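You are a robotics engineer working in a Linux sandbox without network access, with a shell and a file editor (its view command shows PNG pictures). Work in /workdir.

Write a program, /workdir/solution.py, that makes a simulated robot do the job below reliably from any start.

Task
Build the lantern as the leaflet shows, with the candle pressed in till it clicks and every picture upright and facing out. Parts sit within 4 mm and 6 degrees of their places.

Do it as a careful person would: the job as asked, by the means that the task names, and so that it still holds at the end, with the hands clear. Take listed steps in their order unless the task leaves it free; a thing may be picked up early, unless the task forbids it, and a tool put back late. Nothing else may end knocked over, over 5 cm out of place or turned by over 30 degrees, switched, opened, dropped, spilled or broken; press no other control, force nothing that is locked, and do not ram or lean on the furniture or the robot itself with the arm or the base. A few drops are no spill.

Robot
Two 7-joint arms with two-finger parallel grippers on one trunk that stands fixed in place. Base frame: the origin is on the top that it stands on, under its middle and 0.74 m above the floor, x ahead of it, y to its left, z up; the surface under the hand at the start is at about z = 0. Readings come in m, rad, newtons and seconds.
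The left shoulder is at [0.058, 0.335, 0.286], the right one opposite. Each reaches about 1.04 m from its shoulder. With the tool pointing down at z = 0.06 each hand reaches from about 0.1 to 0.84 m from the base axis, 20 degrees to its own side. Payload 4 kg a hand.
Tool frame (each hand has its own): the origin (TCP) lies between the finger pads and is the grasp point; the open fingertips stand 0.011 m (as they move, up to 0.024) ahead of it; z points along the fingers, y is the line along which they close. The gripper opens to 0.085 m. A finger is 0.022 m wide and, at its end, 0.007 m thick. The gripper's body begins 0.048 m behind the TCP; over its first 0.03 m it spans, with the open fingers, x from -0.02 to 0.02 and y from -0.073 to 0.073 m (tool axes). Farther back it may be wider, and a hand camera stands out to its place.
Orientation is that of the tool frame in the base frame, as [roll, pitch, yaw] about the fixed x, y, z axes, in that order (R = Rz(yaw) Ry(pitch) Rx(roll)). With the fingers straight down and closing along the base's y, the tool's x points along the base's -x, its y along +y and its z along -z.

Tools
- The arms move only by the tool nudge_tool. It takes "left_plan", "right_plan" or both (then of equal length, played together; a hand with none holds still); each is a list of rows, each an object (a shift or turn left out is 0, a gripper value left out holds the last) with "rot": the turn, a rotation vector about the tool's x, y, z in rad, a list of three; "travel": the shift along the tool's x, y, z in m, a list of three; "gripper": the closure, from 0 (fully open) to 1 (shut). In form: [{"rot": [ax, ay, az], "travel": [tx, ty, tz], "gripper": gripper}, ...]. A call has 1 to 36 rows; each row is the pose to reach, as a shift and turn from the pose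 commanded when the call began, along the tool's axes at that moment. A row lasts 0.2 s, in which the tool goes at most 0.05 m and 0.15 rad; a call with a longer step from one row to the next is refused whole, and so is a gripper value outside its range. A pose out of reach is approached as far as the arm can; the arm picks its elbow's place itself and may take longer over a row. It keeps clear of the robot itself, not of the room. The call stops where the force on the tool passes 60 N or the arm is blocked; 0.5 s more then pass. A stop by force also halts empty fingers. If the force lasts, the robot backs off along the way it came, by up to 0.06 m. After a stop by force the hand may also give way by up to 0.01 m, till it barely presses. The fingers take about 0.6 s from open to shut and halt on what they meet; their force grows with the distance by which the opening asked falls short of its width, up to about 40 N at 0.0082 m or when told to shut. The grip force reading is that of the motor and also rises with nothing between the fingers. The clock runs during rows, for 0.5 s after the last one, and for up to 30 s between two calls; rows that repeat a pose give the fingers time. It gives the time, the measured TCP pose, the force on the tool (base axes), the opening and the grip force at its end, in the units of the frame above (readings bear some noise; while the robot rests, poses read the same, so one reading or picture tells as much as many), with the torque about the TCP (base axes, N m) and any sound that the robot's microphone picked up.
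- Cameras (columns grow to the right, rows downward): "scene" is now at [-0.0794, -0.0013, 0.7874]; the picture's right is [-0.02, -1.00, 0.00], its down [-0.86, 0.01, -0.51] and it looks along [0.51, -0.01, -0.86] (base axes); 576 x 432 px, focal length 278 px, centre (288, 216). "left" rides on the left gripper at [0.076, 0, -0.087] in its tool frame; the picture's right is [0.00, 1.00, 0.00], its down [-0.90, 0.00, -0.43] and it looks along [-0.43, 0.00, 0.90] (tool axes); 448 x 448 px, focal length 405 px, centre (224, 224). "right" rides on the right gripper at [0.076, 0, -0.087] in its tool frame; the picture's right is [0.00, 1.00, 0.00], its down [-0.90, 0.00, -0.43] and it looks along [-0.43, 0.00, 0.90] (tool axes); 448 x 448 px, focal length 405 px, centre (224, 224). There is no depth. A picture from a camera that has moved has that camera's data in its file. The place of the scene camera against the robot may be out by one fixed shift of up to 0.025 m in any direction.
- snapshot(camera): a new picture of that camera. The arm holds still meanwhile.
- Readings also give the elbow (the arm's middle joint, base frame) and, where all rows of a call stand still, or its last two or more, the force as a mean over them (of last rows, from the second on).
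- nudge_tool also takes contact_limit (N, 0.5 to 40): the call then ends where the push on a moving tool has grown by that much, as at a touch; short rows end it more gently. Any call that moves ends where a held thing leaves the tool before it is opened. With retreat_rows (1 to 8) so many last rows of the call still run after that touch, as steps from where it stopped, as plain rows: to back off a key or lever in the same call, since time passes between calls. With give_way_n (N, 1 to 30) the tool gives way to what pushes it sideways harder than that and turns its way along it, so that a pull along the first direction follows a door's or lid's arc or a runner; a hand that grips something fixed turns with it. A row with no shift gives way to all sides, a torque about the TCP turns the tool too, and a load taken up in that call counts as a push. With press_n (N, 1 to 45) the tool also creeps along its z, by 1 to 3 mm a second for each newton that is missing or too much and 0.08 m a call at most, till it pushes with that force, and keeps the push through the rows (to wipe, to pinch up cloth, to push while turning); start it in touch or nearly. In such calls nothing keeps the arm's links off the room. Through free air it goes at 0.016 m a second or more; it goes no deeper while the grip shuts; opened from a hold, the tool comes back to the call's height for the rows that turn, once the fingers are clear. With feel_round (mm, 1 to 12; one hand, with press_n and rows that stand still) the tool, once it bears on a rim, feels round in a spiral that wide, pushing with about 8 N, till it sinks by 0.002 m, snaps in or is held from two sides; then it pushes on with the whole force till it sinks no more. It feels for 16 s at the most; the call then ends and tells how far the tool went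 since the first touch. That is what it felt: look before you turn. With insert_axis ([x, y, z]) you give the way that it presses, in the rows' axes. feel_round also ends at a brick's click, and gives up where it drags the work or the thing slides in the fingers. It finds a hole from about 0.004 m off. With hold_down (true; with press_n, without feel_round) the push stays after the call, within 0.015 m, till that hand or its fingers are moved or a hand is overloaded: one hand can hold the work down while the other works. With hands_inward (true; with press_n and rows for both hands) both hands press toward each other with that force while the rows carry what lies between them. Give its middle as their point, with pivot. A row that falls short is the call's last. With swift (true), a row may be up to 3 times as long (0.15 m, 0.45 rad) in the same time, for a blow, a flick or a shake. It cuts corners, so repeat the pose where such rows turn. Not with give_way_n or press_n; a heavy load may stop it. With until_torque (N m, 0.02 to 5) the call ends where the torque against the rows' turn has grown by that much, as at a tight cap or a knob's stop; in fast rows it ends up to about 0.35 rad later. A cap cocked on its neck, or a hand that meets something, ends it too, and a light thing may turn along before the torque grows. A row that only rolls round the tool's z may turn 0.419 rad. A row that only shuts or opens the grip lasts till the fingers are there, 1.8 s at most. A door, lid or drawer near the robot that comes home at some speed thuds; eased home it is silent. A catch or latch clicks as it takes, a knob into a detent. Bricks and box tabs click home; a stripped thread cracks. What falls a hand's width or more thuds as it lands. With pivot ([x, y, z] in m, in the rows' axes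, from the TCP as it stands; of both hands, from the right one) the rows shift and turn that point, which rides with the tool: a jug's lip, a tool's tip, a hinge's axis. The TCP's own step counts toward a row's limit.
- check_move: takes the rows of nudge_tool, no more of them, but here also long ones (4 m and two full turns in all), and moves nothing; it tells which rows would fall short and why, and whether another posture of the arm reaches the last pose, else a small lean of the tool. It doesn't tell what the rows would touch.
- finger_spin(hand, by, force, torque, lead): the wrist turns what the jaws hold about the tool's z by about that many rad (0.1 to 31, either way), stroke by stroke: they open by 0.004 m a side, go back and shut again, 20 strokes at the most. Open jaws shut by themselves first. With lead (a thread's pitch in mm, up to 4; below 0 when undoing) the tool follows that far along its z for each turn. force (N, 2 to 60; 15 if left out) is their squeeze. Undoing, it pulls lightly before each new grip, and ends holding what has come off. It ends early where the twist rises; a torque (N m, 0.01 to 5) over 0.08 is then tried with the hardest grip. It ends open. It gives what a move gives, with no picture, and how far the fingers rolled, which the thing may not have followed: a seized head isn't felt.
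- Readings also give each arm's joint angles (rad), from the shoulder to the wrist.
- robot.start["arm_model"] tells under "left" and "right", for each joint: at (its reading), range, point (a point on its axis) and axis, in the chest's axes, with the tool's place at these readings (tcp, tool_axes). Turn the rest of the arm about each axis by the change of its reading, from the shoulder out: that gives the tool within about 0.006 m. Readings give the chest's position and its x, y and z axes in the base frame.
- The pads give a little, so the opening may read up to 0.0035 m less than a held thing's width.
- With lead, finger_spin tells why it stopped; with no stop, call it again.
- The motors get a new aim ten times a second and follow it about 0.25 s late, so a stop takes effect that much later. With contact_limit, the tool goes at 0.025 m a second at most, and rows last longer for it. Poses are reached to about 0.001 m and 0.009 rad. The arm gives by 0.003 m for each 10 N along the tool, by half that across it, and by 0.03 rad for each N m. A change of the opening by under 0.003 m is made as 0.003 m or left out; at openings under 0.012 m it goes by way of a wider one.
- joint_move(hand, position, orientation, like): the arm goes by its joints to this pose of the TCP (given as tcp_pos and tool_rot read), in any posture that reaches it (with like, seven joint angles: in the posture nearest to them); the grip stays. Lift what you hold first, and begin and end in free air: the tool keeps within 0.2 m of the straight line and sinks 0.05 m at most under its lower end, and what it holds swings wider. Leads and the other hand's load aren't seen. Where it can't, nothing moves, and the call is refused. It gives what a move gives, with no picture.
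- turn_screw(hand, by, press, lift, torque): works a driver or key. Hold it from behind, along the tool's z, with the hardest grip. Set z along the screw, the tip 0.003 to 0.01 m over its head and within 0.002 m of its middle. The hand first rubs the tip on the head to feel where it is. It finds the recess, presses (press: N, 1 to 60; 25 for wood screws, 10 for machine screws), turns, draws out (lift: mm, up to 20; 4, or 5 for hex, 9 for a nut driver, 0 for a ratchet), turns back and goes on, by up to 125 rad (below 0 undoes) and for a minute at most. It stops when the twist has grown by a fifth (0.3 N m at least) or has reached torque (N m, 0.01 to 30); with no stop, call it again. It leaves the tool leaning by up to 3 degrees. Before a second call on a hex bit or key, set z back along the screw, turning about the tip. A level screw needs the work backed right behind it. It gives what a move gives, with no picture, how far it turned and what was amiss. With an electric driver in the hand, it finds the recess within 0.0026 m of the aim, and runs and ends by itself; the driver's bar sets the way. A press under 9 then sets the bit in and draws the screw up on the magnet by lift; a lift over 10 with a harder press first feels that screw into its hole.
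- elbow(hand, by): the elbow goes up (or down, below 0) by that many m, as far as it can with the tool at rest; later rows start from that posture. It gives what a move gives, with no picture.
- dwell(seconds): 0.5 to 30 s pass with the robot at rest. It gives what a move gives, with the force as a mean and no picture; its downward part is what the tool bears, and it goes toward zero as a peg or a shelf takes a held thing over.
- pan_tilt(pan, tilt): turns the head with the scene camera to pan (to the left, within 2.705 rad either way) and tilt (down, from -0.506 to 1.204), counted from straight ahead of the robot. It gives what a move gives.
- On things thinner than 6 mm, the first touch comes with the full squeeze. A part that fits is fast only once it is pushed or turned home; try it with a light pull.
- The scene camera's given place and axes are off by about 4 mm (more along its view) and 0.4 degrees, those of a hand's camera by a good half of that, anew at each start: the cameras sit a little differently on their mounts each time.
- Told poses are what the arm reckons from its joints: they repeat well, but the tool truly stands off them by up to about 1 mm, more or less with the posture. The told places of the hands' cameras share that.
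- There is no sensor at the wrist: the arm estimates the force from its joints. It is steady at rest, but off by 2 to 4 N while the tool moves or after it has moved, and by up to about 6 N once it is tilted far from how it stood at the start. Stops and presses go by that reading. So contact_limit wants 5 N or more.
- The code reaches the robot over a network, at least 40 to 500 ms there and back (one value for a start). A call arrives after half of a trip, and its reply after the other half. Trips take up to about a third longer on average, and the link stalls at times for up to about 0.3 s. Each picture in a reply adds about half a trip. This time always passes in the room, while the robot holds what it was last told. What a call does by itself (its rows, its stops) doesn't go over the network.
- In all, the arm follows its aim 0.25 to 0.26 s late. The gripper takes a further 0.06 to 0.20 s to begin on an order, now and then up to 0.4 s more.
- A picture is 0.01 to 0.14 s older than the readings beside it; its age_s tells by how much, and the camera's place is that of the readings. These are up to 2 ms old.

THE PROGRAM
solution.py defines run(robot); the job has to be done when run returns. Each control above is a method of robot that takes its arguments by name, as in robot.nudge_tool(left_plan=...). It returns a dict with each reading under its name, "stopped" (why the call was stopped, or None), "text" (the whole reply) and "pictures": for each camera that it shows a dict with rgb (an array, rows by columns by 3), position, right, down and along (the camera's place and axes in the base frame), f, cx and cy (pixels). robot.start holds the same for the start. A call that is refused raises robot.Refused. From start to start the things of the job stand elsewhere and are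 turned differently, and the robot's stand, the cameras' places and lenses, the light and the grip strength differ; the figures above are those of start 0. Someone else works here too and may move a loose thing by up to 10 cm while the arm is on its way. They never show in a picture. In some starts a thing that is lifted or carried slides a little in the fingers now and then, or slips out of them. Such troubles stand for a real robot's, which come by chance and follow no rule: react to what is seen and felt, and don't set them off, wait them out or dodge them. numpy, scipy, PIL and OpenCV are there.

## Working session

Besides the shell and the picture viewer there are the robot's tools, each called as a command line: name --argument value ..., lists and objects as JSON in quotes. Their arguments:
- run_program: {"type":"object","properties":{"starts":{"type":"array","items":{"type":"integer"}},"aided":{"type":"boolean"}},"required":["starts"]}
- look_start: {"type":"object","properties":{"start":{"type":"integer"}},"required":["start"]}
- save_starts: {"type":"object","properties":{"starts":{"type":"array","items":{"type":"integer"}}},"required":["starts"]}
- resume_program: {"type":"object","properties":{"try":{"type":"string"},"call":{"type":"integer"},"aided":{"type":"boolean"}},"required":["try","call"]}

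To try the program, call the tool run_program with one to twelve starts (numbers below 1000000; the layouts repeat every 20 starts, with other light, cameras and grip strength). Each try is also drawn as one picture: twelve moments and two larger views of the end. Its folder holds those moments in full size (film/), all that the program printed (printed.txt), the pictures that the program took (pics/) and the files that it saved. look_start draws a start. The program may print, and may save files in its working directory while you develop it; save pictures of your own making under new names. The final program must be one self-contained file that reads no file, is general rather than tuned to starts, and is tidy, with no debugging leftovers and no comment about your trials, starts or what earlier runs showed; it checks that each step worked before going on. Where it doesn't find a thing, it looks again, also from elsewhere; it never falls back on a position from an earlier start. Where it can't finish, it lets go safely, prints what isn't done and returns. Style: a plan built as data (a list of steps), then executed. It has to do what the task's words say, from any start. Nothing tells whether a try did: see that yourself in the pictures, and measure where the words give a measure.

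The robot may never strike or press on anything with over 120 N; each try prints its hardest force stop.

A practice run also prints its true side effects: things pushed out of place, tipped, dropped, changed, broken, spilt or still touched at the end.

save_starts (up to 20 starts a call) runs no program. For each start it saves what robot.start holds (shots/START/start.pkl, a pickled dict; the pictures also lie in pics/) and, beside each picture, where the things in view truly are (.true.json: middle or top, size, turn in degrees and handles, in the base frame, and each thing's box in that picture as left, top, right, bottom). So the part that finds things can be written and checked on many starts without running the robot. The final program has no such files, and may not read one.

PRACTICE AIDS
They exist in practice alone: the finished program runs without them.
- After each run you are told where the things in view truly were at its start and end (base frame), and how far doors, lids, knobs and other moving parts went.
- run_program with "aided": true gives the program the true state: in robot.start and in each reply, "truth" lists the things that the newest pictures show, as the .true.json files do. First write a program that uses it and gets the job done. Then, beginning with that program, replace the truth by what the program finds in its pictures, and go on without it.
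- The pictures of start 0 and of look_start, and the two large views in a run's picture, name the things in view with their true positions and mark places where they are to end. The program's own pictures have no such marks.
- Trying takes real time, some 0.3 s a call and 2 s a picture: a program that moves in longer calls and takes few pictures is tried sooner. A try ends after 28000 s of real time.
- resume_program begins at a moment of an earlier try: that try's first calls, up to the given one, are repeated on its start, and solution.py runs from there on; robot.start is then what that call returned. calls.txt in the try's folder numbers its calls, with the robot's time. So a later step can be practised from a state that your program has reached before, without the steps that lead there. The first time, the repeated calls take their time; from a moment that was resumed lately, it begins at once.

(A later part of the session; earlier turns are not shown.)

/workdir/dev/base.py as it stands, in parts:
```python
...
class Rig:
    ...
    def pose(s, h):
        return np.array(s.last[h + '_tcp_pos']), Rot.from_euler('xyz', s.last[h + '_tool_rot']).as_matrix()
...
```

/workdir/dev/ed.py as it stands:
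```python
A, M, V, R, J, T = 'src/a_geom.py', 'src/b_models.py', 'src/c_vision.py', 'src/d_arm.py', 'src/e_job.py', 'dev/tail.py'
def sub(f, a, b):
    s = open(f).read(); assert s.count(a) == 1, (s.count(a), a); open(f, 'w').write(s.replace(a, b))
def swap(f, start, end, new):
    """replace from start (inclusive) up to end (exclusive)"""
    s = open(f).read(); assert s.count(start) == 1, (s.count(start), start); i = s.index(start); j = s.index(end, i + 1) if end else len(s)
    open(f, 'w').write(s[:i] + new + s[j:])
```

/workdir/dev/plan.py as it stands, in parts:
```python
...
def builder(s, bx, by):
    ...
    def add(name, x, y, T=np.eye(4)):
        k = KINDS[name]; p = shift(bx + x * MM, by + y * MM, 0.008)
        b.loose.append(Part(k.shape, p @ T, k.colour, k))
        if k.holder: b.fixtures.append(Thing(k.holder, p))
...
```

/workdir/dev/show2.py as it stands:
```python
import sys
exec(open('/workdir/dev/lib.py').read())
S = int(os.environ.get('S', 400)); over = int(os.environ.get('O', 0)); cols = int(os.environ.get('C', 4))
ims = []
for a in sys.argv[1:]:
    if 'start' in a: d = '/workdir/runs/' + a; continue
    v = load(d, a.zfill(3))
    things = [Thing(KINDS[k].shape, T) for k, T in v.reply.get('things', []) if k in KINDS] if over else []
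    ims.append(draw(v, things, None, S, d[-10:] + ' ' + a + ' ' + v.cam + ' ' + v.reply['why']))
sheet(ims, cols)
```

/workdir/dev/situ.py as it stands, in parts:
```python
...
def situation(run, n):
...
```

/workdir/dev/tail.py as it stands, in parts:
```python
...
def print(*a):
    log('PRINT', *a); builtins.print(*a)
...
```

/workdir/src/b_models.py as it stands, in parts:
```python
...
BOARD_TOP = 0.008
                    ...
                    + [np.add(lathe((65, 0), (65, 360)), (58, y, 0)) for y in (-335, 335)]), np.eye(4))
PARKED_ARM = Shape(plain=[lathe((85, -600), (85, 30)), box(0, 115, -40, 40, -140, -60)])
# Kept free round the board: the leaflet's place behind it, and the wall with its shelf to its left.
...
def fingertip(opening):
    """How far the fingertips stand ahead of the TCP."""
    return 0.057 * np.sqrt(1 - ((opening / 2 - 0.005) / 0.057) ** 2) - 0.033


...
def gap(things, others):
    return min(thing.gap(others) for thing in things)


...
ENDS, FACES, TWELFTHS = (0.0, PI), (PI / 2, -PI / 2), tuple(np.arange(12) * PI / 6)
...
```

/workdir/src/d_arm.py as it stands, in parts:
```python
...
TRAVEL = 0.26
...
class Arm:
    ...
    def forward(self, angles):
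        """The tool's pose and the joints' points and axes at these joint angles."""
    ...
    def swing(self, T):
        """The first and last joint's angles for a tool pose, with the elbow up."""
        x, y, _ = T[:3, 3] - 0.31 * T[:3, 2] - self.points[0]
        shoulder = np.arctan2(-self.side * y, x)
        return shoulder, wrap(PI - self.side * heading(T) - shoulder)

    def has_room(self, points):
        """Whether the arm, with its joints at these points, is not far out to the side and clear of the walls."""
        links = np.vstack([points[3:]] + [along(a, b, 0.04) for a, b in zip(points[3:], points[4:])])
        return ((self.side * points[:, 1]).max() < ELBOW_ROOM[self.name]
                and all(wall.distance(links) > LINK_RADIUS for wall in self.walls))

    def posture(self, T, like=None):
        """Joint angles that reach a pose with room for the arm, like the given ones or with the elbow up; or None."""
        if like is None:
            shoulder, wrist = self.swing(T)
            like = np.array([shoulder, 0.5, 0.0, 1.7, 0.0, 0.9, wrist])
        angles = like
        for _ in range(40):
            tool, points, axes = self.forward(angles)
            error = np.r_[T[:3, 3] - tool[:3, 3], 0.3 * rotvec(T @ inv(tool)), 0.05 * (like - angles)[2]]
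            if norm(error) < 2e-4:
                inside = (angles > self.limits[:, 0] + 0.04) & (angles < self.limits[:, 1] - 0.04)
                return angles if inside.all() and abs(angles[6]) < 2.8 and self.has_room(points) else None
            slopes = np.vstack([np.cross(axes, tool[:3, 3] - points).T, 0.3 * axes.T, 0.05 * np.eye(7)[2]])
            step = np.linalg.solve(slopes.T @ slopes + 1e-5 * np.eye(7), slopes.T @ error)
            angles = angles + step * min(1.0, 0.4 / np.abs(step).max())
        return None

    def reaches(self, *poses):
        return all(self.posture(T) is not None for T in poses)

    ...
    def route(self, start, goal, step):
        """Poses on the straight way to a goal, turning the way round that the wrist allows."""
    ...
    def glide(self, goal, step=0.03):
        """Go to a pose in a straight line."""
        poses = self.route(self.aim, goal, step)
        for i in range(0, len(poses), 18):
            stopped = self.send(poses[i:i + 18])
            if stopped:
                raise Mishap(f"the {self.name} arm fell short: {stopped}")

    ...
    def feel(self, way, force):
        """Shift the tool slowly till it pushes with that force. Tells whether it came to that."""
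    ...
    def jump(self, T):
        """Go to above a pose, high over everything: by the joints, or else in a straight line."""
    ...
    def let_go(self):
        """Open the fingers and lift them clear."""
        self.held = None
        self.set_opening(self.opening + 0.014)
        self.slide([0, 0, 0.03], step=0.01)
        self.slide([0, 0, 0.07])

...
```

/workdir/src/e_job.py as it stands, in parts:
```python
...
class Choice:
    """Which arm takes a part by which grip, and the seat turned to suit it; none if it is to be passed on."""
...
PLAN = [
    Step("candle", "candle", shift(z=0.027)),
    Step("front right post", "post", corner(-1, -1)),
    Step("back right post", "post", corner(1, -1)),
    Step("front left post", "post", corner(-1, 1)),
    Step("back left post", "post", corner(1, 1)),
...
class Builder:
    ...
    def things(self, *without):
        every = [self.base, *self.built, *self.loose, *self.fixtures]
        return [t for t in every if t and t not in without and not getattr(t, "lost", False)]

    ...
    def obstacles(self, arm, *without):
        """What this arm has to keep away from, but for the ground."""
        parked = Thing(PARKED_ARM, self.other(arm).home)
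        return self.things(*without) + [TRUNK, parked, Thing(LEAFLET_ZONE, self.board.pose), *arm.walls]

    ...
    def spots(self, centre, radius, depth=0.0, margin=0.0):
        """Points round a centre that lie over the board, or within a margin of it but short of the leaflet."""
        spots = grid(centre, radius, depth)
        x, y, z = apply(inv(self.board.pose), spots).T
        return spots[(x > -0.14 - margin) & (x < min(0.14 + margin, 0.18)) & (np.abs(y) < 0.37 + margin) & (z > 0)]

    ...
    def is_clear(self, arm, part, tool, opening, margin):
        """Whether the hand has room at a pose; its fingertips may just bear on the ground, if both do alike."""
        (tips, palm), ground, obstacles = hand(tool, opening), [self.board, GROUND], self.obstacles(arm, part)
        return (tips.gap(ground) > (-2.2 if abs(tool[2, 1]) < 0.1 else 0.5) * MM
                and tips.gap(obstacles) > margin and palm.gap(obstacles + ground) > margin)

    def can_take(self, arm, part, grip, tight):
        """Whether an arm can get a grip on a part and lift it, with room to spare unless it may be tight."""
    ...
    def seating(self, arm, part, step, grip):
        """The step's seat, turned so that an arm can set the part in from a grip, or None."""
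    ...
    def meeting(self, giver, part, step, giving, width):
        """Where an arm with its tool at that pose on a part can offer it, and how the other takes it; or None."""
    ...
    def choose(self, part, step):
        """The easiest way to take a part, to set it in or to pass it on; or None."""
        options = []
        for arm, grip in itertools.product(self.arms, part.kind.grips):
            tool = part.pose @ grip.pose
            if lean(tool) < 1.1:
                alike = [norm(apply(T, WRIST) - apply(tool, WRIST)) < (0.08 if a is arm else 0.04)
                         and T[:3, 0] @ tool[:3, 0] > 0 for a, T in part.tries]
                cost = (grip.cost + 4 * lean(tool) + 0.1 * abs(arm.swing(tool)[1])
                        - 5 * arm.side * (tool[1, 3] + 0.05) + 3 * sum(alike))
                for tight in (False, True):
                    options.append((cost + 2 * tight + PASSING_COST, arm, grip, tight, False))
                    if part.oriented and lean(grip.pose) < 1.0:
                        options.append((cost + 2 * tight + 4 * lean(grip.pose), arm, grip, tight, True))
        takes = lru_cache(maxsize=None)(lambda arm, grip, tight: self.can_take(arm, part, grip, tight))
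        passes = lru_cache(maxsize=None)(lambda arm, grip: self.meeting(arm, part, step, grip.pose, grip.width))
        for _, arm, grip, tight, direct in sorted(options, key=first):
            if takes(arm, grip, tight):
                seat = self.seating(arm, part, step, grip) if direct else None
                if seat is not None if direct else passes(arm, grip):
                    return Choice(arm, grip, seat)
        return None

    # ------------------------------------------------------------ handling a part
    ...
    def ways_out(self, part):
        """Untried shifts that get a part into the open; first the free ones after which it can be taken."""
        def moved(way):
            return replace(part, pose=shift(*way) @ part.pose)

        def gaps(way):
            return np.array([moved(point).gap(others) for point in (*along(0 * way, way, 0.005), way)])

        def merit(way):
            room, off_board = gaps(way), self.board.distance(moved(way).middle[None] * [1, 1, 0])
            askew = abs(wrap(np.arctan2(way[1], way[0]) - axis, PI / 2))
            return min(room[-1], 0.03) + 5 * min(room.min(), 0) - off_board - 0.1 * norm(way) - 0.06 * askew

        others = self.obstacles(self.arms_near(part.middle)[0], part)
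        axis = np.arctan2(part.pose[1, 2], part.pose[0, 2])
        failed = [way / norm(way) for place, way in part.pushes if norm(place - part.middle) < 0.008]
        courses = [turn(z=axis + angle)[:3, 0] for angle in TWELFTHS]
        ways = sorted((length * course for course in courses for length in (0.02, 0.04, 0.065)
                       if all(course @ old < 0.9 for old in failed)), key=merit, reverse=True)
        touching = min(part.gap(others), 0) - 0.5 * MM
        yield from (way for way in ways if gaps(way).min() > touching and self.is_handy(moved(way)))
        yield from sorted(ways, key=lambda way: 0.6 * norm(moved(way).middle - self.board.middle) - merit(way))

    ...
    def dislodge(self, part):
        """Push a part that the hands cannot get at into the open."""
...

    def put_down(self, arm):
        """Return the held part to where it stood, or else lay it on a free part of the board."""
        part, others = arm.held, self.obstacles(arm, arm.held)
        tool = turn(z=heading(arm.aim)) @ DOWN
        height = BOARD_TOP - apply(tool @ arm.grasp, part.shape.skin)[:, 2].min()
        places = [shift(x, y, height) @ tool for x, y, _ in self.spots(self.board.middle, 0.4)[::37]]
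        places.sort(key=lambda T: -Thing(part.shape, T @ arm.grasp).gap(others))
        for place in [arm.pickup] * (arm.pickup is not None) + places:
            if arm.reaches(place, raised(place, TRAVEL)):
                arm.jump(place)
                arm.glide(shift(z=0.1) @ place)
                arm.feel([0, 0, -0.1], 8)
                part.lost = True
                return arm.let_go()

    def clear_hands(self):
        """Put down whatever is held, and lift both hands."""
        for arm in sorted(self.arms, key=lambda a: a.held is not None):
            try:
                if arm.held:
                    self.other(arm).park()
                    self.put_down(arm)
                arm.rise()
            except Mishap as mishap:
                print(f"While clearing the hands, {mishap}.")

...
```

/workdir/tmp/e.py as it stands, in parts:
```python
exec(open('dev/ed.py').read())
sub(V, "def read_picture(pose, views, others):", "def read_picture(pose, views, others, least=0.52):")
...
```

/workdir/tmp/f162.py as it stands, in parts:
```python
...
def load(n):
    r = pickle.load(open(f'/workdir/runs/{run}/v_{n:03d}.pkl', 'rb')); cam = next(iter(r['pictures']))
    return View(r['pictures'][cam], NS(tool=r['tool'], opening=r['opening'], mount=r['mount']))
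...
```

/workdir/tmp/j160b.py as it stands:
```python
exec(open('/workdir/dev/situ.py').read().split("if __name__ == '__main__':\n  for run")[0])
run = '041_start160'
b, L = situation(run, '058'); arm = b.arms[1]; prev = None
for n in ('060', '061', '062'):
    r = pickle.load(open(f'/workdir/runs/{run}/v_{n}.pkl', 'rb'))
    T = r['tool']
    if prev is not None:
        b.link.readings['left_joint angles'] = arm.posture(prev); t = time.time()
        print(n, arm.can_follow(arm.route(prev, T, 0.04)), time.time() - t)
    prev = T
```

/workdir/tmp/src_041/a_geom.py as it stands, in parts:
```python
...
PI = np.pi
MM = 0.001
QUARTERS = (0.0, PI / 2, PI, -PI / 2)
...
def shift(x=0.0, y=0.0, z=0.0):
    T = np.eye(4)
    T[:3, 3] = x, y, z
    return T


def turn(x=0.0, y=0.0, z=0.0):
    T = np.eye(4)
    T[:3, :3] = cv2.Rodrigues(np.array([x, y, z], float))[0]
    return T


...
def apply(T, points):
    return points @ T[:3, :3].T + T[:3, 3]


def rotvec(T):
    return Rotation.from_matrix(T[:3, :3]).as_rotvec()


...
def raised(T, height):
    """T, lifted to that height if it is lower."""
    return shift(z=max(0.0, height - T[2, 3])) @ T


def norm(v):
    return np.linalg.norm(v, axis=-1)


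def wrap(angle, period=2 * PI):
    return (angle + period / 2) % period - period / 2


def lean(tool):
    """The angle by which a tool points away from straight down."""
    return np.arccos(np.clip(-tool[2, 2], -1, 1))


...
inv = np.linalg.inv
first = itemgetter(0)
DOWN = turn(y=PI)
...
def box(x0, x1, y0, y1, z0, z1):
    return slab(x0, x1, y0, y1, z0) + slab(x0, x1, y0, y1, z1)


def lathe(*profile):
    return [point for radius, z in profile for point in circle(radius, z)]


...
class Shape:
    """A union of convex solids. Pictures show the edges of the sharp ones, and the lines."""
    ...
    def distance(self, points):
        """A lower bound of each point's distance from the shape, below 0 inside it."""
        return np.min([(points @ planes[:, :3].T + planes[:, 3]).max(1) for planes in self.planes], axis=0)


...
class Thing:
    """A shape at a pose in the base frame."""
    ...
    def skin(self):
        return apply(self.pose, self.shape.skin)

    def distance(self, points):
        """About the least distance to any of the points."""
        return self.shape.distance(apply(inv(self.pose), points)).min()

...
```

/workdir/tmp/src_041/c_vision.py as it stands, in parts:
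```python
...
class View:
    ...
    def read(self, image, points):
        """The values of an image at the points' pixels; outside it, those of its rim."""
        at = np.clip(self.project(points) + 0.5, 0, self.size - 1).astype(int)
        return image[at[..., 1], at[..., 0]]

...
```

```bash
cd /workdir && python - <<'EOF'
exec(open('dev/ed.py').read())
swap(M, 'TRUNK = ', 'PARKED_ARM', '''MAST = [lathe((52, 0), (52, 850)), box(-50, 80, -45, 45, 80, 110), box(-400, -50, -400, 400, 0, 850)]
TRUNK = Thing(Shape(plain=MAST + [np.add(lathe((65, 0), (65, 360)), (58, y, 0)) for y in (-335, 335)]), np.eye(4))
''')
sub(J, '''        """The easiest way to take a part, to set it in or to pass it on; or None."""
''', '''        """The easiest way to take a part, to set it in or to pass it on, else just to lay it elsewhere; or None."""
''')
sub(J, '''        for _, arm, grip, tight, direct in sorted(options, key=first):
            if takes(arm, grip, tight):
                seat = self.seating(arm, part, step, grip) if direct else None
                if seat is not None if direct else passes(arm, grip):
                    return Choice(arm, grip, seat)
        return None
''', '''        fallback = None
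        for _, arm, grip, tight, direct in sorted(options, key=first):
            if takes(arm, grip, tight):
                seat = self.seating(arm, part, step, grip) if direct else None
                if seat is not None if direct else passes(arm, grip):
                    return Choice(arm, grip, seat)
                if not (fallback or direct or lean(part.pose @ grip.pose) > 0.5):
                    fallback = Choice(arm, grip, None)
        return fallback
''')
EOF
cat > tmp/follow.py <<'EOF'
exec(open('/workdir/dev/situ.py').read().split("if __name__ == '__main__':\n  for run")[0])
def sim(arm, q, poses, W=np.ones(7)):
    out = []
    for T in poses:
        for _ in range(6):
            tool, points, axes = arm.forward(q)
            e = np.r_[T[:3, 3] - tool[:3, 3], 0.3 * rotvec(T @ inv(tool))]
            S = np.vstack([np.cross(axes, tool[:3, 3] - points).T, 0.3 * axes.T]) * W
            q = q + W * np.linalg.solve(S.T @ S + 1e-5 * np.eye(7), S.T @ e)
        out.append(q)
    return np.array(out)
run = '041_start160'
b, L = situation(run, '058'); arm = b.arms[1]
T = [pickle.load(open(f'/workdir/runs/{run}/v_{n}.pkl', 'rb'))['tool'] for n in ('060', '061', '062')]
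q = sim(arm, arm.posture(T[0]), arm.route(T[0], T[1], 0.04)); print(q[::3], q[-1])
q = sim(arm, q[-1], arm.route(T[1], T[2], 0.04)); print(q)
run = '043_start166'
b, L = situation(run, '029'); arm = b.arms[1]
T = [pickle.load(open(f'/workdir/runs/{run}/v_{n}.pkl', 'rb'))['tool'] for n in ('027', '028', '029')]
q = sim(arm, arm.posture(raised(T[0], TRAVEL)), arm.route(raised(T[0], TRAVEL), T[0], 0.04) + arm.route(T[0], T[1], 0.04)); print(q[-1], 'real [ 1.1   0.62  0.53  1.48 -0.33  1.13  0.01]')
q = sim(arm, q[-1], arm.route(T[1], T[2], 0.04)); print(q[-1], 'real [ 1.33  0.61  0.97  1.69 -0.55  1.13 -1.25]')
EOF
python tmp/follow.py
```

```text
[[ 1.216 -0.016  0.006  2.416  2.351  0.287 -0.633]
 [ 1.214 -0.026  0.027  2.388  2.307  0.249 -0.933]
 [ 1.216 -0.034  0.051  2.36   2.246  0.213 -1.216]
 [ 1.22  -0.041  0.075  2.331  2.159  0.179 -1.475]
 [ 1.221 -0.046  0.096  2.302  2.035  0.149 -1.698]] [ 1.221 -0.046  0.096  2.302  2.035  0.149 -1.698]
[[ 1.233 -0.048  0.121  2.305  2.078  0.141 -1.848]
 [ 1.249 -0.051  0.15   2.308  2.123  0.135 -2.001]
 [ 1.27  -0.053  0.184  2.311  2.171  0.129 -2.155]
 [ 1.296 -0.055  0.223  2.314  2.22   0.123 -2.312]
 [ 1.329 -0.058  0.268  2.317  2.271  0.119 -2.469]
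 [ 1.368 -0.061  0.319  2.32   2.321  0.115 -2.625]
 [ 1.414 -0.064  0.377  2.323  2.368  0.112 -2.779]
 [ 1.466 -0.068  0.44   2.327  2.412  0.109 -2.928]
 [ 1.523 -0.073  0.507  2.33   2.45   0.108 -3.071]]
[ 1.101  0.618  0.528  1.481 -0.332  1.132  0.012] real [ 1.1   0.62  0.53  1.48 -0.33  1.13  0.01]
[ 1.329  0.608  0.961  1.691 -0.545  1.128 -1.258] real [ 1.33  0.61  0.97  1.69 -0.55  1.13 -1.25]
```

```bash
cd /workdir && python - <<'EOF'
exec(open('dev/ed.py').read())
swap(R, '    def posture(self, T, like=None):', '    def reaches(self', '''    def posture(self, T, angles=None):
        """Joint angles that reach a pose with room for the arm, next to the given ones or with the elbow up."""
        pull = 0.05 * np.eye(7)[2] * (angles is None)
        if angles is None:
            shoulder, wrist = self.swing(T)
            angles = np.array([shoulder, 0.5, 0.0, 1.7, 0.0, 0.9, wrist])
        for _ in range(40):
            tool, points, axes = self.forward(angles)
            error = np.r_[T[:3, 3] - tool[:3, 3], 0.3 * rotvec(T @ inv(tool)), -pull @ angles]
            if norm(error) < 2e-4:
                inside = (angles > self.limits[:, 0] + 0.04) & (angles < self.limits[:, 1] - 0.04)
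                return angles if inside.all() and abs(angles[6]) < 2.8 and self.has_room(points) else None
            slopes = np.vstack([np.cross(axes, tool[:3, 3] - points).T, 0.3 * axes.T, pull])
            step = np.linalg.solve(slopes.T @ slopes + 1e-5 * np.eye(7), slopes.T @ error)
            angles = angles + step * min(1.0, 0.4 / np.abs(step).max())
        return None

''')
swap(J, '    def put_down(self, arm):', '    def clear_hands(self):', '''    def free_places(self, arm):
        """Tool poses that lay the held part on the board, those with the most room round it first."""
        part, others = arm.held, self.obstacles(arm, arm.held)
        places = []
        for spot, angle in itertools.product(self.spots(self.board.middle, 0.4)[::37], ENDS + FACES):
            tool = turn(z=angle) @ DOWN
            lying = Thing(part.shape, tool @ arm.grasp)
            move = shift(*(spot - lying.middle)[:2], BOARD_TOP - lying.skin[:, 2].min())
            room = min(Thing(part.shape, move @ lying.pose).gap(others), 0.05)
            places.append((room - 0.05 * norm(spot - self.base.middle), move @ tool))
        return [tool for _, tool in sorted(places, key=first, reverse=True)
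                if self.is_clear(arm, part, tool, min(arm.opening + 0.014, 0.085), 4 * MM)]

    def put_down(self, arm):
        """Return the held part to where it stood, or else lay it on a free part of the board."""
        for place in itertools.chain([arm.pickup] * (arm.pickup is not None), self.free_places(arm)):
            if arm.reaches(place, raised(place, TRAVEL)):
                arm.jump(place)
                arm.glide(shift(z=0.1) @ place)
                arm.feel([0, 0, -0.1], 8)
                arm.held.lost = True
                return arm.let_go()

''')
EOF
python tmp/j160b.py; cat > tmp/cov2.py <<'EOF'
import os; os.environ['OMP_NUM_THREADS'] = os.environ['OPENBLAS_NUM_THREADS'] = '1'
exec(open('/workdir/dev/situ.py').read().split("if __name__ == '__main__':\n  for run")[0])
KIND = sys.argv[4]
def case(seed):
    rng = np.random.default_rng(seed)
    s, bx, by = [(0, .345, -.04), (1, .345, .01), (3, .345, -.14), (6, .345, -.09), (5, .295, -.04)][seed % 5]
    b = builder(s, bx, by); k = (5 if KIND == 'panel' else 1) + rng.integers(4); t = time.time()
    for step in PLAN[:k + 1]:
        part = min((p for p in b.loose if p.kind.name == step.kind), key=lambda p: norm(p.middle - b.base.middle))
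        home = part.middle
        if step is not PLAN[k]:
            b.loose.remove(part); b.built.append(Thing(part.shape, b.base.pose @ step.seat, part.colour))
    half, L = (0.0015, 0.044) if KIND == 'panel' else (0.008, 0.0537)
    while True:
        c = home + rng.random() * (b.base.middle - home) + rng.normal(0, float(os.environ.get('SD', 0.06)), 3)
        z = half + (0.008 if b.board.distance(np.array([[c[0], c[1], 0.004]])) < 0 else 0.0)
        part.pose = shift(c[0], c[1], z) @ turn(z=rng.choice([rng.uniform(0, 2 * PI), rng.choice(QUARTERS) + rng.normal(0, 0.15)])) @ turn(y=PI / 2) @ shift(z=-L)
        if part.gap([o for o in b.things(part)] + [TRUNK]) > 0 and part.gap([b.board]) > -0.0005: break
    part.oriented = KIND != 'panel'; out = [f'{seed} L{s} k{k} {np.round((part.middle - b.board.pose[:3, 3]) * 1000)} ax {np.round(part.pose[:2, 2], 1)}']
    def push(tool, way, a):
        tip = apply(tool, np.array([0, 0, fingertip(0)]))
        lane = np.cross(tip - part.middle, way / norm(way))[2]
        ask = abs(wrap(np.arctan2(way[1], way[0]) - np.arctan2(part.pose[1, 2], part.pose[0, 2]), PI / 2))
        out.append(f'push {a.name[0]} {np.round(way[:2] * 1000)} lane {lane * 1000:.0f} askew {ask:.1f} tilt {lean(tool):.1f}')
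        for i in range(13):
            P = part.pose; part.pose = shift(*way / 13 * (1 - 0.003 / norm(way))) @ P
            if part.gap(b.things(part)) < -0.001: part.pose = P; break
    for a in b.arms: a.push = lambda tool, way, a=a: push(tool, way, a); a.park = lambda: None
    for i in range(6):
        if time.time() - t > 400: out.append('SLOW'); break
        part.lost = False; ch = b.choose(part, PLAN[k])
        if ch and ch.seat is None and not b.meeting(ch.arm, part, PLAN[k], ch.grip.pose, ch.grip.width):
            arm = ch.arm; arm.held, arm.grasp = part, inv(ch.grip.pose); b.link.readings[arm.name + '_grip_width'] = ch.grip.width; t1 = time.time()
            place = next(T for T in b.free_places(arm) if arm.reaches(T, raised(T, TRAVEL)))
            P = place @ arm.grasp; m = apply(P, part.shape.middle); arm.held = None
            part.pose = shift(m[0], m[1], 0.008 + half) @ turn(z=np.arctan2(P[1, 2], P[0, 2])) @ turn(y=PI / 2) @ shift(z=-L)
            out.append(f'MOVE {arm.name[0]} to {np.round((part.middle - b.board.pose[:3, 3]) * 1000)} {time.time() - t1:.0f}s'); continue
        if ch: out.append('OK' + ('' if b.can_take(ch.arm, part, ch.grip, False) else ' tight') + f' lean {lean(part.pose @ ch.grip.pose):.2f}' + ' pass' * (ch.seat is None)); break
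        part.lost = True; n = len(out); b.dislodge(part)
        if len(out) == n: out.append('DEAD'); break
    else: out.append('FAIL')
    return ' | '.join(out) + f'  {time.time() - t:.0f}s'
if __name__ == '__main__':
    from multiprocessing import Pool
    with Pool(int(sys.argv[3])) as p:
        for r in p.imap_unordered(case, range(int(sys.argv[1]), int(sys.argv[2]))): print(r, flush=True)
EOF
timeout 560 python tmp/cov2.py 0 60 2 post
```

```text
061 False 0.031017303466796875
062 False 0.0036334991455078125
0 L0 k4 [  7. 261.  16.] ax [-0.9  0.5] | OK lean 0.00 pass  1s
1 L1 k2 [ 81. -26.  16.] ax [0.1 1. ] | OK lean 0.00 pass  1s
2 L3 k4 [  0. 305.  16.] ax [ 1.  -0.1] | OK lean 0.00 pass  1s
4 L5 k3 [-37. 203.  16.] ax [-0.1 -1. ] | OK lean 0.00 pass  1s
5 L0 k3 [-146.  335.   16.] ax [-0.2 -1. ] | OK lean 0.63  3s
6 L1 k2 [115. 318.  16.] ax [ 1.  -0.1] | OK tight lean 0.00 pass  5s
7 L3 k4 [103. 304.  16.] ax [-0.  1.] | OK lean 0.00 pass  1s
8 L6 k3 [ 20. 350.  16.] ax [-0.2  1. ] | MOVE l to [-130.  -15.   16.] 25s | OK lean 0.63  77s
9 L5 k2 [-37. 141.  16.] ax [-0.1 -1. ] | OK lean 0.00 pass  1s
10 L0 k4 [ -9. 285.  16.] ax [0.7 0.8] | OK lean 0.00 pass  1s
11 L1 k1 [-124.  108.   16.] ax [ 1. -0.] | OK lean 0.00 pass  1s
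12 L3 k3 [ -7. 228.  16.] ax [0.3 1. ] | OK lean 0.31 pass  17s
13 L6 k4 [ 88. 332.  16.] ax [0.9 0.3] | OK lean 0.00 pass  1s
14 L5 k1 [-143.   -6.   16.] ax [-1.  -0.3] | OK lean 0.00 pass  1s
15 L0 k4 [-72. 193.  16.] ax [-0.6  0.8] | OK lean 0.00 pass  1s
16 L1 k3 [-39. 274.  16.] ax [-0.3  1. ] | OK lean 0.00 pass  2s
17 L3 k3 [-93. 210.  16.] ax [-0.1 -1. ] | OK lean 0.00 pass  1s
18 L6 k4 [113. 300.  16.] ax [ 0. -1.] | OK lean 0.00 pass  1s
19 L5 k3 [-104.   70.   16.] ax [-1.   0.1] | OK lean 0.00 pass  1s
20 L0 k4 [ 18. 297.  16.] ax [-0.3 -1. ] | OK lean 0.00 pass  1s
21 L1 k2 [-18. 240.  16.] ax [0. 1.] | OK lean 0.31 pass  41s
22 L3 k4 [-40. 235.  16.] ax [ 1.  -0.1] | OK lean 0.00 pass  1s
23 L6 k1 [-16. 185.  16.] ax [-0.1 -1. ] | OK tight lean 0.00 pass  8s
24 L5 k2 [-44. 146.  16.] ax [-0.1  1. ] | OK lean 0.00 pass  1s
25 L0 k3 [-102.  203.   16.] ax [1.  0.2] | OK lean 0.63  25s
26 L1 k4 [105. 354.  16.] ax [0. 1.] | OK lean 0.00 pass  1s
27 L3 k1 [-48. 186.  16.] ax [0. 1.] | OK lean 0.00 pass  2s
28 L6 k3 [-75. 306.  16.] ax [-1.   0.1] | OK tight lean 0.00 pass  7s
29 L5 k4 [  9. 310.  16.] ax [0.3 0.9] | OK lean 0.00 pass  1s
30 L0 k1 [-96. 191.  16.] ax [-1.  -0.1] | OK lean 0.00 pass  1s
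31 L1 k3 [-30. 259.  16.] ax [ 0.1 -1. ] | OK tight lean 0.00 pass  23s
32 L3 k4 [ -6. 279.  16.] ax [-0.  1.] | OK lean 0.00 pass  1s
33 L6 k4 [-65.  87.  16.] ax [ 1.  -0.1] | OK lean 0.31 pass  5s
34 L5 k1 [-70. 204.  16.] ax [1.  0.2] | OK lean 0.31 pass  11s
35 L0 k1 [-106.  204.   16.] ax [ 1.  -0.1] | OK lean 0.31 pass  36s
36 L1 k2 [108. 289.  16.] ax [ 1.  -0.1] | OK lean 0.00 pass  1s
37 L3 k1 [-103.  302.   16.] ax [ 0.2 -1. ] | OK lean 0.63  1s
38 L6 k1 [ -9. 207.  16.] ax [-0.1  1. ] | MOVE l to [-135.   -5.   16.] 25s | OK lean 0.00 pass  52s
39 L5 k4 [ 88. 292.  16.] ax [ 1. -0.] | OK lean 0.00 pass  1s
40 L0 k3 [-38. 256.  16.] ax [0.6 0.8] | OK lean 0.31 pass  19s
41 L1 k3 [-58. 311.  16.] ax [ 1. -0.] | push l [ -1. -20.] lane -27 askew 0.0 tilt 0.0 | MOVE l to [-130.  -15.   16.] 23s | OK lean 0.31 pass  143s
42 L3 k1 [-113.  284.   16.] ax [ 0.2 -1. ] | OK lean 0.00 pass  1s
43 L6 k3 [-103.  271.   16.] ax [0.2 1. ] | OK lean 0.00 pass  2s
44 L5 k3 [-60. 159.  16.] ax [-0.  1.] | OK lean 0.31 pass  18s
45 L0 k4 [-62. 314.  16.] ax [1.  0.2] | OK lean 0.77  14s
```

```bash
cd /workdir && python - <<'EOF'
exec(open('dev/ed.py').read())
swap(J, '    def free_places(self, arm):', '    def put_down(self', '''    def free_places(self, arm):
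        """Tool poses that lay the held part on the board, those with the most room round it first."""
        part, others, places = arm.held, self.obstacles(arm, arm.held), []
        for spot, angle in itertools.product(self.spots(self.board.middle, 0.3, 0, -0.03)[::23], QUARTERS):
            tool = turn(z=angle) @ DOWN
            lying = Thing(part.shape, tool @ arm.grasp)
            move = shift(*(spot - lying.middle)[:2], BOARD_TOP - lying.skin[:, 2].min())
            room = min(Thing(part.shape, move @ lying.pose).gap(others), 0.04)
            places.append((room - 0.05 * abs(spot - self.base.middle)[0], move @ tool))
        for _, tool in sorted(places, key=first, reverse=True):
            if self.is_clear(arm, part, tool, min(arm.opening + 0.014, 0.085), 4 * MM):
                yield tool

''')
s = open('tmp/cov2.py').read()
s = s.replace("        z = half + (", "        if os.environ.get('AT'): c = b.board.pose[:3, 3] + np.r_[eval(os.environ['AT']), 0] * MM + rng.normal(0, float(os.environ.get('SD', 0.06)), 3)\n        z = half + (")
open('tmp/cov2.py', 'w').write(s)
EOF
AT="30,78" SD=0.025 timeout 570 python tmp/cov2.py 100 130 2 post
```

```text
101 L1 k2 [33. 81. 16.] ax [-1.   0.2] | OK tight lean 0.77  7s
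100 L0 k4 [-13.  82.  16.] ax [ 1. -0.] | push l [-65.   2.] lane 0 askew 0.0 tilt 0.4 | OK lean 0.31 pass  27s
102 L3 k2 [52. 77. 16.] ax [ 1. -0.] | MOVE r to [ 95. -25.  16.] 8s | OK lean 0.00 pass  35s
104 L5 k3 [15. 78. 16.] ax [-1.   0.2] | push l [-39.   6.] lane -2 askew 0.0 tilt 0.4 | OK tight lean 0.31 pass  109s
103 L6 k3 [39. 80. 16.] ax [-1.   0.1] | push l [-20.   1.] lane 2 askew 0.0 tilt 0.0 | push l [-65.   4.] lane -2 askew 0.0 tilt 0.0 | MOVE l to [ -15. -195.   16.] 9s | OK tight lean 0.00 pass  175s
106 L1 k3 [65. 42. 16.] ax [-0.1 -1. ] | push l [20. -1.] lane -28 askew 0.0 tilt 0.0 | OK lean 0.00 pass  33s
107 L3 k1 [-22. 101.  16.] ax [ 0.9 -0.5] | OK lean 0.00 pass  2s
108 L6 k1 [68. 74. 16.] ax [-1.   0.1] | OK tight lean 0.00 pass  8s
105 L0 k2 [15. 82. 16.] ax [-1.  0.] | push l [-65.   2.] lane -3 askew 0.0 tilt 0.0 | MOVE l to [ 95. -25.  16.] 8s | OK lean 0.00 pass  116s
109 L5 k3 [ 3. 83. 16.] ax [1.  0.1] | push r [-64.  -8.] lane 0 askew 0.0 tilt 0.4 | OK tight lean 0.00 pass  24s
111 L1 k2 [-5. 87. 16.] ax [-1.   0.1] | OK lean 0.63  12s
112 L3 k1 [10. 83. 16.] ax [ 1.  -0.1] | push l [-65.   5.] lane 0 askew 0.0 tilt 0.0 | OK lean 0.00 pass  30s
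113 L6 k2 [46. 88. 16.] ax [-1.   0.1] | push l [-40.   3.] lane 2 askew 0.0 tilt 0.4 | OK lean 0.31 pass  47s
114 L5 k1 [34. 83. 16.] ax [ 1.  -0.1] | push l [-65.   4.] lane 0 askew 0.0 tilt 0.0 | OK lean 0.31 pass  23s
110 L0 k3 [-6. 72. 16.] ax [-1.  -0.1] | push l [-65.  -6.] lane -3 askew 0.0 tilt 0.4 | OK tight lean 0.31 pass  116s
116 L1 k1 [63. 90. 16.] ax [1. 0.] | push l [-65.  -0.] lane 0 askew 0.0 tilt 0.4 | OK lean 0.00 pass  17s
117 L3 k1 [48. 68. 16.] ax [-1.   0.2] | OK lean 0.31 pass  5s
118 L6 k2 [22. 81. 16.] ax [-1.   0.1] | push l [-65.   6.] lane 2 askew 0.0 tilt 0.0 | OK tight lean 0.31 pass  103s
119 L5 k2 [ 9. 79. 16.] ax [ 1.  -0.2] | OK tight lean 0.63 pass  11s
120 L0 k2 [29. 86. 16.] ax [ 1.  -0.2] | push l [-39.   7.] lane 0 askew 0.0 tilt 0.0 | OK lean 0.00 pass  19s
```

```bash
cd /workdir && sed -i 's/^    def push(tool, way, a):/    if os.environ.get("V"): print(out, flush=True)\n    def push(tool, way, a):/; s/^        part.lost = False; ch = b.choose(part, PLAN\[k\])/        if os.environ.get("V"): print(out, round(time.time() - t), flush=True)\n        part.lost = False; ch = b.choose(part, PLAN[k])/' tmp/cov2.py; (V=1 AT="30,78" SD=0.025 timeout 500 python tmp/cov2.py 115 116 1 post > tmp/a.txt &  V=1 timeout 500 python tmp/cov2.py 3 4 1 post > tmp/b.txt; wait); cat tmp/a.txt tmp/b.txt
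```

```text
['115 L0 k3 [32. 77. 16.] ax [1.  0.2]']
['115 L0 k3 [32. 77. 16.] ax [1.  0.2]'] 0
['115 L0 k3 [32. 77. 16.] ax [1.  0.2]', 'push l [-20.  -3.] lane 0 askew 0.0 tilt 0.4'] 20
['115 L0 k3 [32. 77. 16.] ax [1.  0.2]', 'push l [-20.  -3.] lane 0 askew 0.0 tilt 0.4', 'push l [-20.  -3.] lane 0 askew 0.0 tilt 0.0'] 41
['115 L0 k3 [32. 77. 16.] ax [1.  0.2]', 'push l [-20.  -3.] lane 0 askew 0.0 tilt 0.4', 'push l [-20.  -3.] lane 0 askew 0.0 tilt 0.0', 'push l [-20.  -3.] lane 0 askew 0.0 tilt 0.0'] 107
['115 L0 k3 [32. 77. 16.] ax [1.  0.2]', 'push l [-20.  -3.] lane 0 askew 0.0 tilt 0.4', 'push l [-20.  -3.] lane 0 askew 0.0 tilt 0.0', 'push l [-20.  -3.] lane 0 askew 0.0 tilt 0.0', 'push l [-19.   7.] lane 27 askew 0.5 tilt 0.0'] 288
['115 L0 k3 [32. 77. 16.] ax [1.  0.2]', 'push l [-20.  -3.] lane 0 askew 0.0 tilt 0.4', 'push l [-20.  -3.] lane 0 askew 0.0 tilt 0.0', 'push l [-20.  -3.] lane 0 askew 0.0 tilt 0.0', 'push l [-19.   7.] lane 27 askew 0.5 tilt 0.0', 'push r [-64. -11.] lane 0 askew 0.0 tilt 0.4'] 307
115 L0 k3 [32. 77. 16.] ax [1.  0.2] | push l [-20.  -3.] lane 0 askew 0.0 tilt 0.4 | push l [-20.  -3.] lane 0 askew 0.0 tilt 0.0 | push l [-20.  -3.] lane 0 askew 0.0 tilt 0.0 | push l [-19.   7.] lane 27 askew 0.5 tilt 0.0 | push r [-64. -11.] lane 0 askew 0.0 tilt 0.4 | OK lean 0.00 pass  308s
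['3 L6 k4 [205. 104.   8.] ax [-0.9  0.4]']
['3 L6 k4 [205. 104.   8.] ax [-0.9  0.4]'] 0
```

```bash
cd /workdir && python - <<'EOF'
import json, glob
for s in range(20):
    for f in glob.glob(f'shots/{s}/**/*scene*.true.json', recursive=True):
        d = json.load(open(f)); d = d if isinstance(d, list) else d.get('things', d)
        L = [o for o in d if 'leaflet' in o['name']]; B = [o for o in d if 'board' in o['name']]
        if L: print(s, {k: v for k, v in L[0].items() if k not in ('name', 'box')}, B[0]['centre'], round(L[0]['centre'][0] - B[0]['centre'][0], 3))
EOF
O=0 S=448 C=3 python dev/show2.py 043_start164 5 6 7 12 13 14
```

```text
0 {'centre': [0.633, -0.043, 0.133], 'size': [0.42, 0.193, 0.265], 'yaw': -89.0, 'tilt': 0, 'foot_top_z': [0.0, 0.265]} [0.345, -0.04, 0.013] 0.288
1 {'centre': [0.633, -0.027, 0.133], 'size': [0.42, 0.193, 0.265], 'yaw': -90.0, 'tilt': 0, 'foot_top_z': [0.0, 0.265]} [0.345, 0.01, 0.013] 0.288
2 {'centre': [0.583, -0.061, 0.133], 'size': [0.42, 0.193, 0.265], 'yaw': -88.0, 'tilt': 0, 'foot_top_z': [0.0, 0.265]} [0.295, -0.04, 0.013] 0.288
3 {'centre': [0.638, -0.144, 0.133], 'size': [0.42, 0.193, 0.265], 'yaw': -90.0, 'tilt': 0, 'foot_top_z': [0.0, 0.265]} [0.345, -0.14, 0.013] 0.293
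4 {'centre': [0.581, -0.07, 0.133], 'size': [0.42, 0.193, 0.265], 'yaw': -92.0, 'tilt': 0, 'foot_top_z': [0.0, 0.265]} [0.295, -0.04, 0.013] 0.286
5 {'centre': [0.559, -0.098, 0.133], 'size': [0.42, 0.193, 0.265], 'yaw': -90.0, 'tilt': 0, 'foot_top_z': [0.0, 0.265]} [0.295, -0.04, 0.013] 0.264
6 {'centre': [0.627, -0.153, 0.133], 'size': [0.42, 0.193, 0.265], 'yaw': -93.0, 'tilt': 0, 'foot_top_z': [0.0, 0.265]} [0.345, -0.09, 0.013] 0.282
7 {'centre': [0.635, -0.18, 0.133], 'size': [0.42, 0.193, 0.265], 'yaw': -90.0, 'tilt': 0, 'foot_top_z': [0.0, 0.265]} [0.345, -0.09, 0.013] 0.29
8 {'centre': [0.56, -0.129, 0.133], 'size': [0.42, 0.193, 0.265], 'yaw': -90.0, 'tilt': 0, 'foot_top_z': [0.0, 0.265]} [0.295, -0.04, 0.013] 0.265
9 {'centre': [0.567, -0.147, 0.133], 'size': [0.42, 0.193, 0.265], 'yaw': -91.0, 'tilt': 0, 'foot_top_z': [0.0, 0.265]} [0.295, -0.04, 0.013] 0.272
10 {'centre': [0.625, -0.09, 0.133], 'size': [0.42, 0.193, 0.265], 'yaw': -90.0, 'tilt': 0, 'foot_top_z': [0.0, 0.265]} [0.345, -0.09, 0.013] 0.28
11 {'centre': [0.575, -0.04, 0.133], 'size': [0.42, 0.193, 0.265], 'yaw': -90.0, 'tilt': 0, 'foot_top_z': [0.0, 0.265]} [0.295, -0.04, 0.013] 0.28
12 {'centre': [0.625, -0.09, 0.133], 'size': [0.42, 0.193, 0.265], 'yaw': -90.0, 'tilt': 0, 'foot_top_z': [0.0, 0.265]} [0.345, -0.09, 0.013] 0.28
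13 {'centre': [0.575, -0.04, 0.133], 'size': [0.42, 0.193, 0.265], 'yaw': -90.0, 'tilt': 0, 'foot_top_z': [0.0, 0.265]} [0.295, -0.04, 0.013] 0.28
14 {'centre': [0.625, -0.09, 0.133], 'size': [0.42, 0.193, 0.265], 'yaw': -90.0, 'tilt': 0, 'foot_top_z': [0.0, 0.265]} [0.345, -0.09, 0.013] 0.28
15 {'centre': [0.575, -0.04, 0.133], 'size': [0.42, 0.193, 0.265], 'yaw': -90.0, 'tilt': 0, 'foot_top_z': [0.0, 0.265]} [0.295, -0.04, 0.013] 0.28
16 {'centre': [0.575, -0.04, 0.133], 'size': [0.42, 0.193, 0.265], 'yaw': -90.0, 'tilt': 0, 'foot_top_z': [0.0, 0.265]} [0.295, -0.04, 0.013] 0.28
17 {'centre': [0.575, -0.04, 0.133], 'size': [0.42, 0.193, 0.265], 'yaw': -90.0, 'tilt': 0, 'foot_top_z': [0.0, 0.265]} [0.295, -0.04, 0.013] 0.28
18 {'centre': [0.575, -0.04, 0.133], 'size': [0.42, 0.193, 0.265], 'yaw': -90.0, 'tilt': 0, 'foot_top_z': [0.0, 0.265]} [0.295, -0.04, 0.013] 0.28
19 {'centre': [0.575, -0.04, 0.133], 'size': [0.42, 0.193, 0.265], 'yaw': -90.0, 'tilt': 0, 'foot_top_z': [0.0, 0.265]} [0.295, -0.04, 0.013] 0.28
```

View /workdir/tmp/z.png

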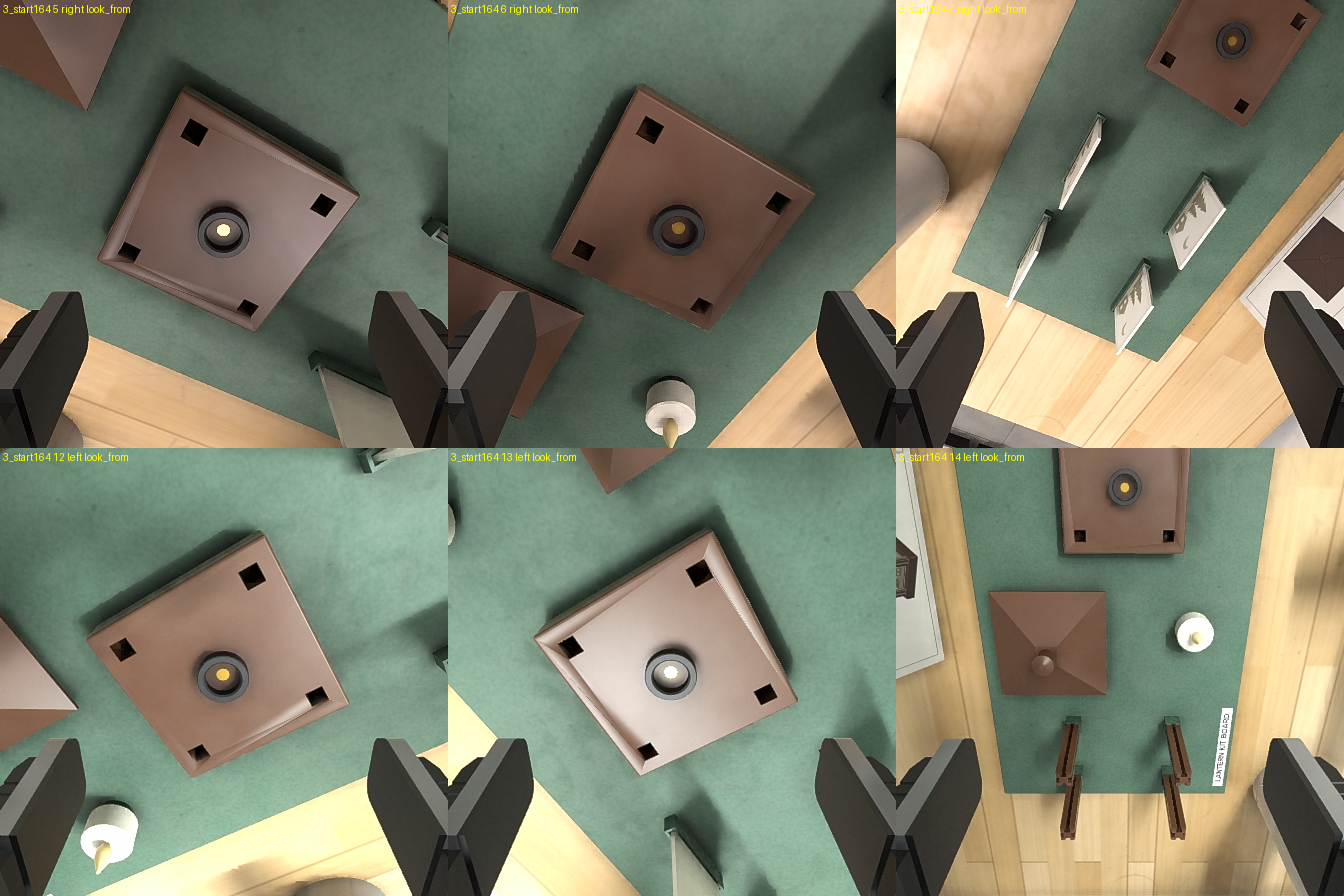

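```bash
cd /workdir && python - <<'EOF'
exec(open('dev/ed.py').read())
sub(J, '''        courses = [turn(z=axis + angle)[:3, 0] for angle in TWELFTHS]
''', '''        courses = [turn(z=axis + angle)[:3, 0] for angle in TWELFTHS]
        courses += [(self.board.pose @ turn(z=angle))[:3, 0] for angle in QUARTERS]
''')
EOF
(AT="-205,-10" SD=0.025 timeout 570 python tmp/cov2.py 204 205 1 panel;  AT="-205,-10" SD=0.025 timeout 300 python tmp/cov2.py 209 210 1 panel ) > tmp/a.txt &  timeout 570 python tmp/cov2.py 0 40 1 panel > tmp/b.txt; cat tmp/a.txt tmp/b.txt
```

```text
204 L5 k7 [-202.  -32.    2.] ax [0.2 1. ] | OK lean 0.00 pass  2s
209 L5 k7 [-210.  -30.    2.] ax [1.  0.1] | MOVE l to [  -5. -190.   10.] 5s | OK lean 0.00 pass  20s
0 L0 k8 [ -22. -202.   10.] ax [-1.  -0.2] | OK lean 0.00 pass  1s
1 L1 k6 [-21. -97.  10.] ax [1. 0.] | push l [-3. 65.] lane -0 askew 0.0 tilt 0.4 | push l [20.  0.] lane 2 askew 0.0 tilt 0.4 | push l [-3. 65.] lane 0 askew 0.0 tilt 0.4 | push l [-20.  -1.] lane 0 askew 0.0 tilt 0.4 | push l [30. 58.] lane 1 askew 0.5 tilt 0.4 | push l [-20.  -1.] lane 0 askew 0.0 tilt 0.4 | FAIL  357s
2 L3 k8 [  -2. -141.   10.] ax [-0.1  1. ] | OK tight lean 0.00 pass  4s
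3 L6 k8 [ -14. -201.   10.] ax [-0.2  1. ] | OK lean 0.00 pass  3s
4 L5 k7 [ 120. -100.   10.] ax [-0.1 -1. ] | push l [-17.  36.] lane -0 askew 0.5 tilt 0.0 | OK lean 0.00 pass  36s
5 L0 k7 [ 147. -255.   10.] ax [-0.9  0.4] | OK lean 0.00 pass  1s
6 L1 k6 [-208. -113.    2.] ax [-0.5  0.9] | OK lean 0.00 pass  1s
```

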